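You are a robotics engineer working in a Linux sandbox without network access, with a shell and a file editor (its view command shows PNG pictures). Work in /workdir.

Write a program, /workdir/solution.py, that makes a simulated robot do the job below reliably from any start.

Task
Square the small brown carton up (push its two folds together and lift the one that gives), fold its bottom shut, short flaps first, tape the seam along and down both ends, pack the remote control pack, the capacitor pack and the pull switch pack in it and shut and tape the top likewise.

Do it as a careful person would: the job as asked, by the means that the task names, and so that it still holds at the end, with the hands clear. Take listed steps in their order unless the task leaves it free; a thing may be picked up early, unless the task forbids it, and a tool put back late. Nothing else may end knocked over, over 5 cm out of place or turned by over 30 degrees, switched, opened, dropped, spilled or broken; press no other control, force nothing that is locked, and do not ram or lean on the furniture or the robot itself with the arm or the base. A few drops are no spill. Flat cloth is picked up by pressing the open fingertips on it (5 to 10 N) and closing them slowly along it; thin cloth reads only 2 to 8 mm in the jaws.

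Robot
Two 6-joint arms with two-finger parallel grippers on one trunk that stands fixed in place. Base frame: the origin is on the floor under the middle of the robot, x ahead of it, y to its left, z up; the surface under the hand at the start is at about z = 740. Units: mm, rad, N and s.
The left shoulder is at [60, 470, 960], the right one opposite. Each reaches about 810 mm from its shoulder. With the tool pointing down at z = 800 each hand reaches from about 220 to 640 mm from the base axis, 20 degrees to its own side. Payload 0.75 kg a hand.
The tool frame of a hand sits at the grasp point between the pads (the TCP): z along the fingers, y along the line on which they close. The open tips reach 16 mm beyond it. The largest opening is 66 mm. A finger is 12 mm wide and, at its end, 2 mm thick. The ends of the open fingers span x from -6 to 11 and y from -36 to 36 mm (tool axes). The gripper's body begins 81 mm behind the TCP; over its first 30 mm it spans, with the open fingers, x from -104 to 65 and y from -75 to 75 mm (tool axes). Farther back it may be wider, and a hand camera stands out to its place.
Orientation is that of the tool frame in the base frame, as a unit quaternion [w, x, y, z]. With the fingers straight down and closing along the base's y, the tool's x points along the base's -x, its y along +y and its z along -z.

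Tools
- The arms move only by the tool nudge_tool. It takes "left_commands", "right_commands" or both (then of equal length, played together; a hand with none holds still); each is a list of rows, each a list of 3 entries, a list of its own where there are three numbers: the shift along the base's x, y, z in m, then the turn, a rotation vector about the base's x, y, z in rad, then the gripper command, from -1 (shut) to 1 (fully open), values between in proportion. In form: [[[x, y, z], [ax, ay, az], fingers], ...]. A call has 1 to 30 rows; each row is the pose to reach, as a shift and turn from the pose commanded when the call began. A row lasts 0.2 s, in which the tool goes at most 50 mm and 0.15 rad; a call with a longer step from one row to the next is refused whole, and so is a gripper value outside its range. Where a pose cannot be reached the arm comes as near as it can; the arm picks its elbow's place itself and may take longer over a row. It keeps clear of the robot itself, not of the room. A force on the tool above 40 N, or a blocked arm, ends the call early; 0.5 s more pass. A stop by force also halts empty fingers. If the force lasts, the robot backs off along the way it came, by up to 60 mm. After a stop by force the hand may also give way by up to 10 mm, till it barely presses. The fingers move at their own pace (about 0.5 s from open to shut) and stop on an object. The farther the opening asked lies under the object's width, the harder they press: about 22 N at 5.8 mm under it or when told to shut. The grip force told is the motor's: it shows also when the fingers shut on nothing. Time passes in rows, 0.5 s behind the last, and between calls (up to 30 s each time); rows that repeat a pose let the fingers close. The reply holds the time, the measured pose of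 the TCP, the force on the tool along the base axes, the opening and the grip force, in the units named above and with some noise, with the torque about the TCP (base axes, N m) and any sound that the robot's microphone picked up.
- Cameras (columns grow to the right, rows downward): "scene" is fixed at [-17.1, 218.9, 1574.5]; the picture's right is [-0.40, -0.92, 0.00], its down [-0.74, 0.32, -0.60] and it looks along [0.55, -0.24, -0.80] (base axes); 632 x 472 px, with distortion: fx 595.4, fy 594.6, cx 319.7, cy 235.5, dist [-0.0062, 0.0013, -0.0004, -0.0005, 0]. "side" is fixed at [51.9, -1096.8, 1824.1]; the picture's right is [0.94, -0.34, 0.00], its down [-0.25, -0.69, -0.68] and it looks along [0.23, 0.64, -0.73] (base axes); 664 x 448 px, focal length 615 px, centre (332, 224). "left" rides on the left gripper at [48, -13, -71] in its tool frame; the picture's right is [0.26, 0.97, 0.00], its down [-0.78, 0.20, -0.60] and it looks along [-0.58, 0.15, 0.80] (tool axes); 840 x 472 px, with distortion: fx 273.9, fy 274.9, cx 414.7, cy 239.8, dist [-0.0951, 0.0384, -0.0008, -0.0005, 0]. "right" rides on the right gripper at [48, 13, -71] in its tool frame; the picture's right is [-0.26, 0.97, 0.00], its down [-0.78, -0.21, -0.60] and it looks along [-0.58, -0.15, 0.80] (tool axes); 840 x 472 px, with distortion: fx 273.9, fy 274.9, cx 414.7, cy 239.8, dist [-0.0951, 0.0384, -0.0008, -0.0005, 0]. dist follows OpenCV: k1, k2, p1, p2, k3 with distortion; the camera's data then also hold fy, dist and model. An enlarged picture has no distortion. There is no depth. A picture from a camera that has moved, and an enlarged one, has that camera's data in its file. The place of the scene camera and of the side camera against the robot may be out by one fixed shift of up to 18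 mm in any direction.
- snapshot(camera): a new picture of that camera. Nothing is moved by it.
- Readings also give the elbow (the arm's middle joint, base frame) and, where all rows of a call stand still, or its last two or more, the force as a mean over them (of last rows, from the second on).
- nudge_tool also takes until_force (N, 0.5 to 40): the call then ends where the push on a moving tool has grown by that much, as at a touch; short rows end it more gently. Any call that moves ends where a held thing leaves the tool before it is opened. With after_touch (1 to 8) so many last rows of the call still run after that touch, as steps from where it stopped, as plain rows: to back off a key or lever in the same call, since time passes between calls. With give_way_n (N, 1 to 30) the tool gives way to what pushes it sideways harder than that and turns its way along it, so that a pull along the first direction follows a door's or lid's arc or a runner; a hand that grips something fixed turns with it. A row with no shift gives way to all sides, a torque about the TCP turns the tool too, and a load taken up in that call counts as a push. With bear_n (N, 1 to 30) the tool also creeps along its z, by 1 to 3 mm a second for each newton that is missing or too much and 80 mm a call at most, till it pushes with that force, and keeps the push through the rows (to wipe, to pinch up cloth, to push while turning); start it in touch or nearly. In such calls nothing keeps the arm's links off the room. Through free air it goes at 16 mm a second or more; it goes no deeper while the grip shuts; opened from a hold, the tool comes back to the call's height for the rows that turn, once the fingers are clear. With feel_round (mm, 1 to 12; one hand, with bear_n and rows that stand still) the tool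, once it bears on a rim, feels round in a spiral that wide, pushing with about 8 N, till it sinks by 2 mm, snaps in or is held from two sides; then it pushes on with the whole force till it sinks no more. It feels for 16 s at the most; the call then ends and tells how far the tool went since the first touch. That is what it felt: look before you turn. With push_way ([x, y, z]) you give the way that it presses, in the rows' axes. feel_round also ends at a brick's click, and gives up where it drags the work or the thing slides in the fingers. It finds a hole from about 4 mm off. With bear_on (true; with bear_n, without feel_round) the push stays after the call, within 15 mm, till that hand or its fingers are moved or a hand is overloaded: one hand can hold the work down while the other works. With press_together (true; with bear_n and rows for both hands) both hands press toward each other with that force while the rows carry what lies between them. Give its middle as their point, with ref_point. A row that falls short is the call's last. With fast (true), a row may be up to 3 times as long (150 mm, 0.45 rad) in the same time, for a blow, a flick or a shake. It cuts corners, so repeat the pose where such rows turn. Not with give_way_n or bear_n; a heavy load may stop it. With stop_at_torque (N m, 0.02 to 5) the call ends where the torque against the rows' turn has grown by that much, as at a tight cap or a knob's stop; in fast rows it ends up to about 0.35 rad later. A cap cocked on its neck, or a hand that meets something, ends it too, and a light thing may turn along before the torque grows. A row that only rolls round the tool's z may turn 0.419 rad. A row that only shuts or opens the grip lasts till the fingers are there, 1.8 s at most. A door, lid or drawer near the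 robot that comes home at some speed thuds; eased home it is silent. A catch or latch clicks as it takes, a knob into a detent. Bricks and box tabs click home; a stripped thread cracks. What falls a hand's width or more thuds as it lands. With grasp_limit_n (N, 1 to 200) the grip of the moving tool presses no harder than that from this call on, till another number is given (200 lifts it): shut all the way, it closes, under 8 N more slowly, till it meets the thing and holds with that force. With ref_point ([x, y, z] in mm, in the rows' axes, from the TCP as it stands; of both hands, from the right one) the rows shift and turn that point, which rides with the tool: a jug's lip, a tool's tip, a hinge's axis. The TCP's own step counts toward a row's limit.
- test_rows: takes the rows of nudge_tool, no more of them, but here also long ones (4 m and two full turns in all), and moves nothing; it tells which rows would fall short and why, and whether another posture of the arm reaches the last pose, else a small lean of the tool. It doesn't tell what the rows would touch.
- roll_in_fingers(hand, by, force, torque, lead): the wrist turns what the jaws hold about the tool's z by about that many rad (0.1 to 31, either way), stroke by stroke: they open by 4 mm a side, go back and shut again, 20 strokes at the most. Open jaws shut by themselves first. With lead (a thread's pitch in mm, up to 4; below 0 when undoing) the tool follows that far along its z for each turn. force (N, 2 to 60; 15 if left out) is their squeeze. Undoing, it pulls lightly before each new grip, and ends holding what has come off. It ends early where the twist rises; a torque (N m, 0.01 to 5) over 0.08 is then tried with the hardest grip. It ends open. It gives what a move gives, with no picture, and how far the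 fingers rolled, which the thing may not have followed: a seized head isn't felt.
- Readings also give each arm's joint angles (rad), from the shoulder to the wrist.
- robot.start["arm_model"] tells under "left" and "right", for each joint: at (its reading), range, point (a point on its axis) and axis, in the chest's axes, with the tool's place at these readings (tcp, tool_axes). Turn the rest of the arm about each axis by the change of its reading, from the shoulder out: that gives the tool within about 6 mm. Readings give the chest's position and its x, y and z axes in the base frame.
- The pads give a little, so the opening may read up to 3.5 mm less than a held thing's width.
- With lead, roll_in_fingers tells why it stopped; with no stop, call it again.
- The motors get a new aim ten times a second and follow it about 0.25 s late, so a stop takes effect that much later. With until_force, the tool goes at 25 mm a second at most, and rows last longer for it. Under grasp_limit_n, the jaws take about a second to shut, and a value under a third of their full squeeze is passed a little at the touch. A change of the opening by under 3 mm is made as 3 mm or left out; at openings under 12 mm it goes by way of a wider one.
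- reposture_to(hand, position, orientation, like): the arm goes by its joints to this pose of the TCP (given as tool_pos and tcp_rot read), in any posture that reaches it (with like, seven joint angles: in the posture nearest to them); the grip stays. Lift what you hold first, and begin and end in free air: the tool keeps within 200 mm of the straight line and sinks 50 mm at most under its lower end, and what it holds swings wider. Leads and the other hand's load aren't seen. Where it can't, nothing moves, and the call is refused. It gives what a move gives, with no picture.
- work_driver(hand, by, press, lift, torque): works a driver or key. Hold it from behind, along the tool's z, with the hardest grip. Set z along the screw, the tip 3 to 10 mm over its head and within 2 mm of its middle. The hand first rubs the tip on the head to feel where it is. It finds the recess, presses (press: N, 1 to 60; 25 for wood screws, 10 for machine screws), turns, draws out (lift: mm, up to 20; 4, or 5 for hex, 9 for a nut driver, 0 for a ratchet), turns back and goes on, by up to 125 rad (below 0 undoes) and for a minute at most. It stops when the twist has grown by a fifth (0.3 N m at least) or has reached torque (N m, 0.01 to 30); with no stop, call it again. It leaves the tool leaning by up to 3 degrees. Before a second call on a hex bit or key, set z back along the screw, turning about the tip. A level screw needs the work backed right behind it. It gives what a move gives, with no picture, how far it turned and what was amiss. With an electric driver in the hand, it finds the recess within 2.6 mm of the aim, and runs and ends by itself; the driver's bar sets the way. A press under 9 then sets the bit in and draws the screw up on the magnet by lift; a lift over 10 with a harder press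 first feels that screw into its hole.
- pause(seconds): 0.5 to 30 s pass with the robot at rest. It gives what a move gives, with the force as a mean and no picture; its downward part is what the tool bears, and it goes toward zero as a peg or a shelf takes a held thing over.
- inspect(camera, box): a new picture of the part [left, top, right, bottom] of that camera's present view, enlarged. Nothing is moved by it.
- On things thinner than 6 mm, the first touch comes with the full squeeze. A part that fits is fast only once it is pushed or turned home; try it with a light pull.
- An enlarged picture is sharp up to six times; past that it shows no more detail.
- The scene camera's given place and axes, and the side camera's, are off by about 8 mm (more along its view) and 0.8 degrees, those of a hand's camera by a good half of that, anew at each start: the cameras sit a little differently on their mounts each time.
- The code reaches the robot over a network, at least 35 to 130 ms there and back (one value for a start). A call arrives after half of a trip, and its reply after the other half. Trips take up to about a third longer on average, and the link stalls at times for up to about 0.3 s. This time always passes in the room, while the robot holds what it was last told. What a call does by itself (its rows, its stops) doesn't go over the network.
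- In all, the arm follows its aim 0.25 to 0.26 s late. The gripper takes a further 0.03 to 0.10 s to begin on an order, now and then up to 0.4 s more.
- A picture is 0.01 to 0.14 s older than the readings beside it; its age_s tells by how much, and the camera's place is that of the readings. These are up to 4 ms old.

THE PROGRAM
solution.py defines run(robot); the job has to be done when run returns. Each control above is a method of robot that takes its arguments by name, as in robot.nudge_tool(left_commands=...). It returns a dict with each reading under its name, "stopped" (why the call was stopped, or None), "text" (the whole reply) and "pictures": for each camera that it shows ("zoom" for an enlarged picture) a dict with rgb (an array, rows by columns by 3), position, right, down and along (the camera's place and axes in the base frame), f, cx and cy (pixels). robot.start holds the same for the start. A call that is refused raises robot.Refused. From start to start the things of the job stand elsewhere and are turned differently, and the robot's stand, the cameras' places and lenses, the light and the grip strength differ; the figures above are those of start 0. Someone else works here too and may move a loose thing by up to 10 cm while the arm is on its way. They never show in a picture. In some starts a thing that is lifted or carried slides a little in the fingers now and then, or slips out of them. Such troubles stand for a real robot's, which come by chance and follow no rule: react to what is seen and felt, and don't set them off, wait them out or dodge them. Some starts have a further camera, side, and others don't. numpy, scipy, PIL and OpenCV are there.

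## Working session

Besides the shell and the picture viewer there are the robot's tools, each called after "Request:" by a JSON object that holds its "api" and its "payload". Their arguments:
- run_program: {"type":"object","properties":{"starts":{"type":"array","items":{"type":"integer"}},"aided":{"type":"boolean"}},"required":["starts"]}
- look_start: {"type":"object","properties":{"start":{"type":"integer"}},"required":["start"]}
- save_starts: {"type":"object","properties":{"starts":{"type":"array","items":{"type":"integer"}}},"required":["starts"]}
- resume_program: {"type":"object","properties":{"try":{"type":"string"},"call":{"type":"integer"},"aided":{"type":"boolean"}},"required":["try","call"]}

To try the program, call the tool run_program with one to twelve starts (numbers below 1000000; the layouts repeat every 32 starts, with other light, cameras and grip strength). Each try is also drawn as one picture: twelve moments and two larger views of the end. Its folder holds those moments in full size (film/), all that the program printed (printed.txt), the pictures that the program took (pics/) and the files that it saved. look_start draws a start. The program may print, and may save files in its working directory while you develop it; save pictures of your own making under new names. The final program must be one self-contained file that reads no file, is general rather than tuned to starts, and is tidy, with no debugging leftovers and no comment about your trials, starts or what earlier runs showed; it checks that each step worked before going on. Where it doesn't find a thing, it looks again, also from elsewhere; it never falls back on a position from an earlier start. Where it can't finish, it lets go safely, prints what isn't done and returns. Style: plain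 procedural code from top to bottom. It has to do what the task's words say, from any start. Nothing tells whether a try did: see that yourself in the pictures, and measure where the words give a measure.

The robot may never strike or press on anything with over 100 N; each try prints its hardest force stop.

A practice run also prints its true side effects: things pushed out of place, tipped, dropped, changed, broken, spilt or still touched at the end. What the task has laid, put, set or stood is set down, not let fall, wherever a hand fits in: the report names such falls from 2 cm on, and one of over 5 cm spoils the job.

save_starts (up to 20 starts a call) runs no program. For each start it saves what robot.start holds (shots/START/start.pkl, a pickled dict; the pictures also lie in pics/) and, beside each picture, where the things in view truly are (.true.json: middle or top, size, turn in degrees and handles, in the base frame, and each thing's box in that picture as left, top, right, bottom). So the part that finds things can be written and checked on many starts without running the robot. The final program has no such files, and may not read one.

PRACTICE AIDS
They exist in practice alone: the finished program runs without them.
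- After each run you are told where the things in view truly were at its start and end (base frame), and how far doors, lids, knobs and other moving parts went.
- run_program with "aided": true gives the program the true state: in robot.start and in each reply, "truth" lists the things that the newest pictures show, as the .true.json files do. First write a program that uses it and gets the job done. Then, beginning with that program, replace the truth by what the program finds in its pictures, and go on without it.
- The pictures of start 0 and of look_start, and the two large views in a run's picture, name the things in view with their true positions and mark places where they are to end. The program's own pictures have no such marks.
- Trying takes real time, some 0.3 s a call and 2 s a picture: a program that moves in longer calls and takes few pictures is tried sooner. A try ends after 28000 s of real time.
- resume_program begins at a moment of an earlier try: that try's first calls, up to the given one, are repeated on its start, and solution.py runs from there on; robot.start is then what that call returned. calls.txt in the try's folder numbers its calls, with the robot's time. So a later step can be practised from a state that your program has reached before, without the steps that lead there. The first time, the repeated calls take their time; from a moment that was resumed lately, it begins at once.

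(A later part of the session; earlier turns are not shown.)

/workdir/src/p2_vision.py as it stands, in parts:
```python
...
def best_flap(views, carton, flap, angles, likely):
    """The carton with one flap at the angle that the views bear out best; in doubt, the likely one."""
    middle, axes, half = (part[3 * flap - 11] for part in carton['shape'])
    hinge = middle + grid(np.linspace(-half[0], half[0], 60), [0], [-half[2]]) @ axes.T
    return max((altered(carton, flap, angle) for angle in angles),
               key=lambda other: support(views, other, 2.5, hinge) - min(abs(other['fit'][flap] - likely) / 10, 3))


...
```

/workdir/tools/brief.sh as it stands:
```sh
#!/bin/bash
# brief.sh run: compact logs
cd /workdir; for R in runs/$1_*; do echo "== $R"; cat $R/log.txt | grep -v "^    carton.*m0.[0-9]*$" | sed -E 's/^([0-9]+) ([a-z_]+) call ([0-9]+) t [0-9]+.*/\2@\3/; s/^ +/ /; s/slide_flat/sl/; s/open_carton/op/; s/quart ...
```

```bash
cd /workdir; W=2400 tools/brief.sh 093 | sed -E 's/ gun [0-9]+ \[[^]]*\] off \[[^]]*\]//g; s/ in carton//g'; python3 tools/lat2.py 093
```

```text
== runs/093_start38
survey [295 -64 71] gauge [0.0 0.0 0.0] edge 165.0 [3 -1 0 0] [-1 -3 -2 0] [-1 -4 -2 0] [-3 -3 0 0] sl@38 op@53 q@74 drag@91 sh@108 lo@125 tk@140  tp@156  pb@184  seam 11  end + ###########...  end - ############.. shove@202 q@210 q@227 drag@243 sp@260 drag@276 pack@293  True [25 -31 -30] drag@315 pack@333  True [58 34 -26] pack@355  True [-32 35 -28] drag@378 sh@395 lo@412 tk@428  tp@445  pb@471  seam 11  end + ##############  end - ############## END call 491 t 940 real 1212 

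== runs/093_start43
survey [415 140 89] gauge [3.3 -0.3 0.1] edge 240.0 [0 1 1 0] [1 3 -1 0] [1 0 0 0] [1 0 -1 0] sl@38 op@53 q@75 drag@92 sh@110 lo@127 tk@142  tp@158  pb@184  seam 11  end + ###########...  end - ############.. shove@202 q@211 q@228 sp@245 drag@261 pack@278  True [-25 -27 -30] pack@301  STOP 311 stopped in row 5 (right hand): the held thing left the tool; the commanded pose is now the measured  While trying to pack the capacitor pack: an arm was stopped: stopped in row 5 (right hand): the held thing left the tool; the commanded pose is now the measured one back_off@313  False [-139 -274 -33]  False [-139 -274 -33] pack@332 pack@342  True [58 35 -26] pack@365  True [-35 37 -28] drag@387 sh@405 lo@422 tk@438  tp@455  pb@482  seam 11  end + ##############  end - ############## END call 502 t 944 real 1162 

== runs/093_start46
survey [334 57 74] gauge [3.2 1.4 -0.3] edge 165.0 [2 0 1 0] [1 -2 -1 0] [1 -3 2 0] [0 -2 -1 0] sl@38 op@53 q@75 drag@92 sh@109 lo@125 tk@140  tp@156  pb@183  seam 11  end + ###########...  end - ############.. shove@201 q@210 q@226 drag@243 sp@260 drag@276 pack@293  True [23 -29 -30] pack@315 pack@325  True [59 36 -26] pack@349  True [-35 39 -28] drag@372 sh@390 lo@407 tk@423  tp@439  pb@465  seam 10  end + ##############  end - ############## END call 485 t 935 real 1180 

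== runs/093_start47
survey [377 -69 78] gauge [0.0 0.0 0.0] edge 195.0 [6 -6 0 0] [1 -6 -1 0] [2 -8 -2 0] [0 -7 0 0] sl@42  carton [355 -32 91 3 0 2 1 1] m0.93 | off [4 -6 0 1 0 2 1 1] dz 0 op@57  carton [369 -121 88 80 -1 2 2 2] m0.81 | off [1 -6 -1 1 -1 2 1 2] dz 0 q@79 drag@96 sh@114 lo@131  carton [326 -2 37 91 89 90 91 90] m0.81 | off [3 -7 -1 1 -1 -2 0 -2] dz 0 tk@146  tp@162  pb@189  carton [326 2 35 91 89 89 90 90] m0.78 | off [5 -6 -2 0 -2 -2 -1 -1] dz 0  seam 11  end + ###########...  end - ############.. shove@207 q@216  carton [343 -114 90 92 90 90 90 90] m0.86 | off [2 -6 -1 1 0 0 0 0] dz 0 q@233 drag@250 sp@267  carton [365 -40 94 90 -78 -3 -74 1] m0.88 | off [4 -5 -1 1 3 -2 2 0] dz 0 pack@283  carton [370 -41 95 91 -80 -1 -73 1] m0.83 | off [4 -5 0 1 1 0 3 -1] dz 0  True [26 -29 -30] pack@305  carton [364 -42 95 91 -78 -2 -73 1] m0.89 | off [4 -5 0 1 2 -1 3 0] dz 0  True [60 36 -26] pack@328  True [-27 36 -28] drag@350 sh@367  carton [355 -1 42 90 -77 82 -74 80] m0.88 | off [3 -5 0 0 3 -2 2 -1] dz 0 lo@384  carton [350 -6 40 91 85 90 92 90] m0.96 | off [4 -9 0 1 -5 -2 2 -1] dz 0 tk@400  tp@415  pb@441  carton [353 -4 40 90 85 90 84 90] m0.88 | off [5 -8 -1 0 -6 0 -6 0] dz 0  seam 11  end + ##############  end - ############## END call 461 t 913 real 1155 

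== runs/093_start49
survey [380 56 70] gauge [0.9 2.4 0.3] edge 192.0 [-1 1 0 0] [1 1 0 0] [2 0 -1 0] [2 0 -2 0] sl@38 op@53 q@75 drag@92 sh@110 lo@127 tk@142  tp@158  pb@186  seam 10  end + ############..  end - ############.. shove@204  carton [354 -30 93 90 86 90 81 90] m0.81 | off [2 0 0 0 -4 -1 -10 -1] dz 0 q@212 q@229 sp@246 drag@262 pack@280  True [23 -26 -30] pack@303  True [56 35 -26] pack@327  True [-32 37 -28] drag@349 sh@367 lo@384 tk@400  tp@416  pb@442  seam 11  end + ##############  end - ############## END call 462 t 883 real 1122 

== runs/093_start51
survey [400 8 61] gauge [5.0 2.8 0.6] edge 246.0 [-4 0 1 0] [1 1 -1 0] [3 2 1 0] [3 0 0 0] sl@38 op@53 q@75 drag@91 sh@109 lo@126 tk@141  tp@157  pb@184  seam 11  end + ############..  end - ###########... shove@203 q@211 q@228 sp@245 drag@261 pack@278  True [25 -25 -30] pack@301 pack@311 pack@321 While trying to pack the capacitor pack: the right arm cannot reach [ 675. -228.  951.] back_off@322 pack@332 While trying to pack the capacitor pack: the right arm cannot reach [ 675. -228.  951.] back_off@333 pack@343 While trying to pack the capacitor pack: the right arm cannot reach [ 675. -228.  951.] back_off@344 pack@354 While trying to pack the capacitor pack: the right arm cannot reach [ 675. -228.  951.] back_off@355 pack@365 While trying to pack the capacitor pack: the right arm cannot reach [ 675. -228.  951.] back_off@366 pack@376 While trying to pack the capacitor pack: the right arm cannot reach [ 675. -228.  951.] back_off@377 pack@387 While trying to pack the capacitor pack: the right arm cannot reach [ 675. -228.  951.] back_off@388 Stopped: could not pack the capacitor pack. Not done: pack the three packs shut and tape its top. back_off@398 END call 406 t 713 real 821 

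stations: near low, near high, over corner, top -80, top 70, top 100, far high, far low
bottom 6
 true [ 1.5 -0.2 -2.5 -0.5 -3.3 -2.2 -3.7 -6.2] sd [3.5 4.5 2.2 3.1 2.4 5.1 4.9 6.1]
 model [  0.3   0.   -2.7  -1.2  -4.3  -5.   -7.2 -10.5] sd [3.3 3.3 2.5 3.  3.5 3.8 4.2 4.3]
 true-model [ 1.2 -0.2  0.2  0.7  1.   2.8  3.5  4.3] sd [4.4 5.5 3.8 4.1 3.1 4.1 4.5 4.8]
 min [ -4  -6  -6  -6  -6  -9 -11 -14] max [7 6 1 3 1 5 3 3]
top 5
 true [ 1.6 -0.4 -1.2  0.  -3.4 -4.  -4.6 -5.8] sd [5.  3.  4.2 5.5 3.2 3.3 3.5 7.1]
 model [ 1.4  0.4 -1.4 -1.  -4.4 -4.8 -4.8 -8. ] sd [2.4 3.1 2.7 2.8 3.6 3.4 3.8 3.3]
 true-model [ 0.2 -0.8  0.2  1.   1.   0.8  0.2  2.2] sd [6.  5.2 5.1 5.9 3.8 4.4 4.9 6.6]
 min [ -7  -5  -8  -8  -8  -8  -8 -12] max [7 4 5 9 2 2 2 8]
```

```bash
cd /workdir && wc -l src/*.py
```

```text
   32 src/dev0.py
  114 src/dev1.py
  349 src/p1_base.py
  489 src/p2_vision.py
  391 src/p3_steps.py
  426 src/p4_tape.py
  154 src/p5_job.py
   20 src/x1.py
   19 src/x2.py
    6 src/x3.py
   68 src/x4.py
 2068 total
```

```bash
cd /workdir && cat src/p1_base.py
```

```text
"""Erects a small carton, tapes its bottom, packs three packs in it and tapes its top.

Units are mm, N and degrees (joint angles in rad), in the robot's base frame.
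"""
import cv2
import numpy as np
from scipy.optimize import least_squares
from scipy.spatial.transform import Rotation

# ---------------------------------------------------------------- geometry


def V(*a):
    return np.array(a, float)


O, X, Y, Z = V(0, 0, 0), V(1, 0, 0), V(0, 1, 0), V(0, 0, 1)
TABLE = 740.0
norm = np.linalg.norm


def unit(v):
    return np.asarray(v, float) / norm(v)


def sind(d):
    return np.sin(np.radians(d))


def cosd(d):
    return np.cos(np.radians(d))


def wrap(d, period=360):
    return (d + period / 2) % period - period / 2


def rotvec(v):
    return cv2.Rodrigues(np.asarray(v, float))[0]


def logrot(R):
    return Rotation.from_matrix(R).as_rotvec()


def turn(axis, d):
    return rotvec(unit(axis) * np.radians(d))


def ry(d):
    c, s = cosd(d), sind(d)
    return np.array([[c, 0, s], [0, 1, 0], [-s, 0, c]])


def rz(d):
    c, s = cosd(d), sind(d)
    return np.array([[c, -s, 0], [s, c, 0], [0, 0, 1]])


def heading(d):
    return V(cosd(d), sind(d), 0)


def frame(z, y):
    """Tool axes with the fingers along z, closing as nearly along y as they can."""
    z = unit(z)
    y = unit(y - z * (y @ z))
    return np.column_stack([np.cross(y, z), y, z])


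def lean(d, by, roll=0):
    """Tool axes that point down, leaning `by` toward the level direction d, jaws across d."""
    return frame(unit(d) * sind(by) - Z * cosd(by), np.cross(Z, d)) @ rz(roll)


def grid(*axes):
    return np.stack(np.meshgrid(*axes, indexing='ij'), -1).reshape(-1, len(axes)).astype(float)


# ---------------------------------------------------------------- arm model

HANDS = ('left', 'right')
SIDE = {'left': 1, 'right': -1}
SHOULDER = {'left': V(60, 470, 960), 'right': V(60, -470, 960)}
MIRROR = {'left': V(-1, 1, 1, -1, 1, -1), 'right': V(1, 1, 1, 1, 1, 1)}
UPPER_ARM, ELBOW_BEND, FOREARM, HAND = 305.9, 0.196, 300.0, 199.7
JOINT_MIN = V(-3.054, -1.815, 0.035, -3.054, -1.832, -3.054)
JOINT_MAX = V(3.054, 1.221, 3.106, 3.054, 2.199, 3.054)
STIFFNESS = V(80, 280, 270, 70, 140, 10) * 1000          # N mm / rad
FRICTION = V(.0024, .0117, .0096, .0038, .0043, .0034)   # rad by which a joint trails
REACH = 598                                              # shoulder to wrist
TIP = V(0, 0, 16)


def forward(h, a):
    """TCP, tool axes, Jacobian and the joints' places for six joint angles."""
    a = np.degrees(a)
    R1 = rz(a[0])
    shoulder = SHOULDER[h]
    elbow = shoulder + R1 @ ry(a[1] + np.degrees(ELBOW_BEND))[:, 2] * UPPER_ARM
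    R3 = R1 @ ry(a[1] + a[2])
    wrist = elbow + R3[:, 2] * FOREARM
    R4 = R3 @ rz(a[3])
    R = R4 @ ry(a[4]) @ rz(a[5])
    p = wrist + R[:, 2] * HAND
    axes = np.array([Z, R1[:, 1], R1[:, 1], R3[:, 2], R4[:, 1], R[:, 2]])
    joints = np.array([shoulder, shoulder, elbow, wrist, wrist, wrist])
    return p, R, np.vstack([np.cross(axes, p - joints).T, axes.T]), joints


def tool(h, a):
    return forward(h, a)[:2]


def wrist_reach(h, p, R):
    return norm(p - R[:, 2] * HAND - SHOULDER[h])


def drawn_in(h, p, R):
    """The pose, brought toward the shoulder on the level as far as it takes to be within easy reach."""
    d = p - R[:, 2] * HAND - SHOULDER[h]
    return p - unit(d * (1, 1, 0)) * max(0, norm(d[:2]) - np.sqrt((REACH - 18) ** 2 - d[2] ** 2)), R


def inverse(h, p, R, flipped):
    """Joint angles for a pose, with the wrist bent one way or, flipped, the other."""
    d = p - R[:, 2] * HAND - SHOULDER[h]
    elbow = np.arccos(np.clip((d @ d - UPPER_ARM ** 2 - FOREARM ** 2) / (2 * UPPER_ARM * FOREARM), -1, 1))
    rise = np.arctan2(np.hypot(d[0], d[1]), d[2])
    rise -= np.arctan2(FOREARM * np.sin(elbow), UPPER_ARM + FOREARM * np.cos(elbow))
    a1, a2, a3 = np.arctan2(d[1], d[0]), rise - ELBOW_BEND, elbow + ELBOW_BEND
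    M = (rz(np.degrees(a1)) @ ry(np.degrees(a2 + a3))).T @ R
    s = -1 if flipped else 1
    return V(a1, a2, a3, np.arctan2(s * M[1, 2], s * M[0, 2]), s * np.arccos(np.clip(M[2, 2], -1, 1)),
             np.arctan2(s * M[2, 1], -s * M[2, 0]))


def inverse_near(h, p, R, near):
    """The joint angles for a pose that follow on from `near` without a jump."""
    both = [inverse(h, p, R, flipped) for flipped in (False, True)]
    for a in both:
        a[[3, 5]] = near[[3, 5]] + wrap(a[[3, 5]] - near[[3, 5]], 2 * np.pi)
    return min(both, key=lambda a: np.abs(a - near).sum())


def reachable(h, p, R, a):
    return wrist_reach(h, p, R) < REACH and np.all(a > JOINT_MIN) and np.all(a < JOINT_MAX)


def within_reach(h, p, R):
    return reachable(h, p, R, inverse(h, p, R, False))


def sag(h, a):
    """How far the arm's own weight turns each joint from its command."""
    p, _, J, joints = forward(h, a)

    def moment(d):
        return np.cross(d, -Z * 1e-6) @ J[3:]
    return (moment(joints[2] - joints[0]) * V(0, 23, 0, 0, 0, 0)
            + moment(joints[3] - joints).diagonal() * V(0, 30.4, 28, 0, 0, 0)
            + moment(p - joints[3]) * V(0, 13.6, 12.5, 38, 18.3, 0))


# ---------------------------------------------------------------- motion
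# A waypoint is (TCP, tool axes, grip, push); None, or a short tuple, keeps what there is.
# The push is a force on the world, made by commanding the soft joints that much too far.

STATE = {}
ARM = {h: {} for h in HANDS}


def call(name, **arguments):
    """One robot call; keeps its readings and what was heard."""
    reply = getattr(STATE['robot'], name)(**arguments)
    if 'left_tool_pos' in reply:
        take_readings(reply)
    STATE['heard'] += ' '.join(line for line in reply['text'].split('\n') if line.startswith('heard'))
    return reply


def take_readings(reply):
    for h, arm in ARM.items():
        w, x, y, z = reply[h + '_tcp_rot']
        told = V(*reply[h + '_joint angles'])[[0, 1, 3, 4, 5, 6]] * MIRROR[h]
        finer = inverse_near(h, V(*reply[h + '_tool_pos']), Rotation.from_quat([x, y, z, w]).as_matrix(), told)
        arm['read'] = finer if np.abs(finer - told).max() < .004 else told
        arm['p'], arm['R'] = tool(h, arm['read'] + arm['offset'])
        arm['opening'], arm['force'] = reply[h + '_opening'], V(*reply[h + '_force'])


def begin(robot):
    STATE.clear()
    STATE.update(robot=robot, heard='')
    for arm in ARM.values():
        arm.clear()
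        arm.update(offset=np.zeros(6), holds=[], grip=1.0, push_at=O, load=0.0, load_at=O)
    take_readings(robot.start)
    for h in HANDS:
        hold_still(h)


def set_aim(h, a, **more):
    ARM[h].update(aim=a, **more)
    ARM[h]['aim_p'], ARM[h]['aim_R'] = tool(h, a)


def reposture(h, a, trail):
    arm = ARM[h]
    command = a - arm['offset'] - sag(h, a) + trail + lead(h, a, O)
    p, R = tool(h, command)
    x, y, z, w = Rotation.from_matrix(R).as_quat()
    reply = call('reposture_to', hand=h, position=p.tolist(), orientation=[float(v) for v in (w, x, y, z)],
                 like=np.insert(command * MIRROR[h], 2, 0).tolist())
    set_aim(h, a, command=(p, R), trail=trail, trim=np.zeros(6), push=O)
    return reply


def hold_still(h):
    """Makes the place where the arm is its aim, with no push."""
    reposture(h, ARM[h]['read'] + ARM[h]['offset'], np.zeros(6))


def lead(h, a, push):
    """The joint offsets that give this push and bear the load in the hand."""
    arm = ARM[h]
    _, R, J, _ = forward(h, a)
    pairs = (push, arm['push_at']), (Z * arm['load'], arm['load_at'])
    return sum(J.T @ np.r_[f, np.cross(R @ r, f)] for f, r in pairs) / STIFFNESS


def command_rows(h, rows):
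    """nudge_tool rows for rows of (joint angles, grip, push), and the arm's state behind them."""
    arm = ARM[h]
    p0, R0 = last_p, last_R = arm['command']
    before, trail = arm['aim'] + lead(h, arm['aim'], arm['push']), arm['trail']
    out = []
    for a, grip, push in rows:
        led = a + lead(h, a, push)
        trail, before = np.clip(trail + 4 * (led - before), -FRICTION, FRICTION), led
        p, R = tool(h, led - arm['offset'] - sag(h, a) + trail + arm['trim'])
        step, spin = p - last_p, logrot(R @ last_R.T)
        last_p = last_p + step * min(1, 49.5 / (norm(step) + 1e-9))
        last_R = rotvec(spin * min(1, .148 / (norm(spin) + 1e-9))) @ last_R
        out.append([((last_p - p0) / 1000).tolist(), logrot(last_R @ R0.T).tolist(), float(grip)])
    return out, dict(a=a, command=(last_p, last_R), trail=trail, grip=grip, push=push)


def play(rows, **options):
    for i in range(0, len(next(iter(rows.values()))), 30):
        made = {h: command_rows(h, rows[h][i:i + 30]) for h in rows}
        reply = call('nudge_tool', **{h + '_commands': made[h][0] for h in rows}, **options)
        for h in rows:
            set_aim(h, **made[h][1])
        if reply['stopped']:
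            for h in HANDS:
                hold_still(h)
            raise RuntimeError('an arm was stopped: ' + str(reply['stopped']))


def plan_rows(ways, step, spin, by_joints):
    """Rows of (joint angles, grip, push) that take the hands through their waypoints together."""
    now = {h: (ARM[h]['aim_p'], ARM[h]['aim_R'], ARM[h]['grip'], ARM[h]['push']) for h in ways}
    angles = {h: ARM[h]['aim'] for h in ways}
    rows = {h: [] for h in ways}
    for goals in zip(*ways.values()):
        goal = {h: tuple(old if new is None else new for old, new in zip(now[h], tuple(g) + (None,) * 3))
                for h, g in zip(ways, goals)}
        tracks, count = {}, 1
        for h in ways:
            (p0, R0), (p1, R1) = now[h][:2], goal[h][:2]
            track = [angles[h]]
            end = inverse(h, p1, R1, angles[h][4] < 0)
            for u in np.linspace(0, 1, 13)[1:]:
                if by_joints:
                    a = angles[h] + (end - angles[h]) * u
                    p, R = (p1, R1) if u == 1 else tool(h, a)
                else:
                    p, R = p0 + (p1 - p0) * u, rotvec(logrot(R1 @ R0.T) * u) @ R0
                    a = inverse_near(h, p, R, track[-1])
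                if not reachable(h, p, R, a):
                    raise RuntimeError('the %s arm cannot reach %s' % (h, np.round(p)))
                pa, Ra = tool(h, track[-1])
                need = max(norm(p - pa) / step, norm(logrot(R @ Ra.T)) / spin, np.abs(a - track[-1]).max() / .16)
                count = max(count, int(np.ceil(12 * need - 1e-3)))
                track.append(a)
            tracks[h] = np.array(track)
        for h in ways:
            for u in np.arange(1, count + 1) / count:
                angles[h] = V(*[np.interp(u * 12, range(13), column) for column in tracks[h].T])
                rows[h].append((angles[h], goal[h][2], now[h][3] + (goal[h][3] - now[h][3]) * u))
        now = goal
    return rows


def move(left=None, right=None, step=30, spin=.11, dwell=0, by_joints=False, **options):
    """Takes one hand or both through lists of waypoints, at `step` mm a row at the most."""
    ways = {h: way for h, way in zip(HANDS, (left, right)) if way}
    rows = plan_rows(ways, step, spin, by_joints)
    play({h: r + r[-1:] * dwell for h, r in rows.items()}, **options)


def go(h, *waypoints, **options):
    move(**{h: list(waypoints)}, **options)


def both(*pairs, **options):
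    move([pair[0] for pair in pairs], [pair[1] for pair in pairs], **options)


def shift(h, d, **options):
    go(h, (ARM[h]['aim_p'] + d, None, None, O), **options)


def set_grip(h, grip, dwell=1, **options):
    go(h, (None, None, grip), dwell=dwell, **options)


def swing(h, p, R, grip=None, flipped=False):
    """Goes to a pose in free air by the joints, whatever posture the arm is in."""
    arm = ARM[h]
    a = inverse(h, p, R, flipped)
    if not reachable(h, p, R, a):
        raise RuntimeError('the %s arm cannot reach %s' % (h, np.round(p)))
    if grip is not None and grip != arm['grip']:
        set_grip(h, grip, 0)
    reply = reposture(h, a, np.clip(4 * (a - arm['aim']), -FRICTION, FRICTION))
    if reply['stopped'] or np.abs(arm['read'] + arm['offset'] - a).max() > .1:
        hold_still(h)
        raise RuntimeError('the %s arm did not get to %s' % (h, np.round(p)))


def settle(*hands):
    """Corrects what the arms, in free air, are short of their aims."""
    hands = [h for h in hands if norm(ARM[h]['p'] - ARM[h]['aim_p']) > 1.5]
    for h in hands:
        arm = ARM[h]
        error = arm['aim'] - arm['offset'] - arm['read']
        taken_up = np.sign(error) * FRICTION * np.where(error * arm['trail'] > 0, 1, .7)
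        arm['trail'] = np.where(np.abs(error) > .002, taken_up, arm['trail'])
        arm['trim'] = arm['trim'] + error * .7
    if hands:
        play({h: [(ARM[h]['aim'], ARM[h]['grip'], ARM[h]['push'])] for h in hands})


def wait(seconds):
    call('pause', seconds=seconds)
```

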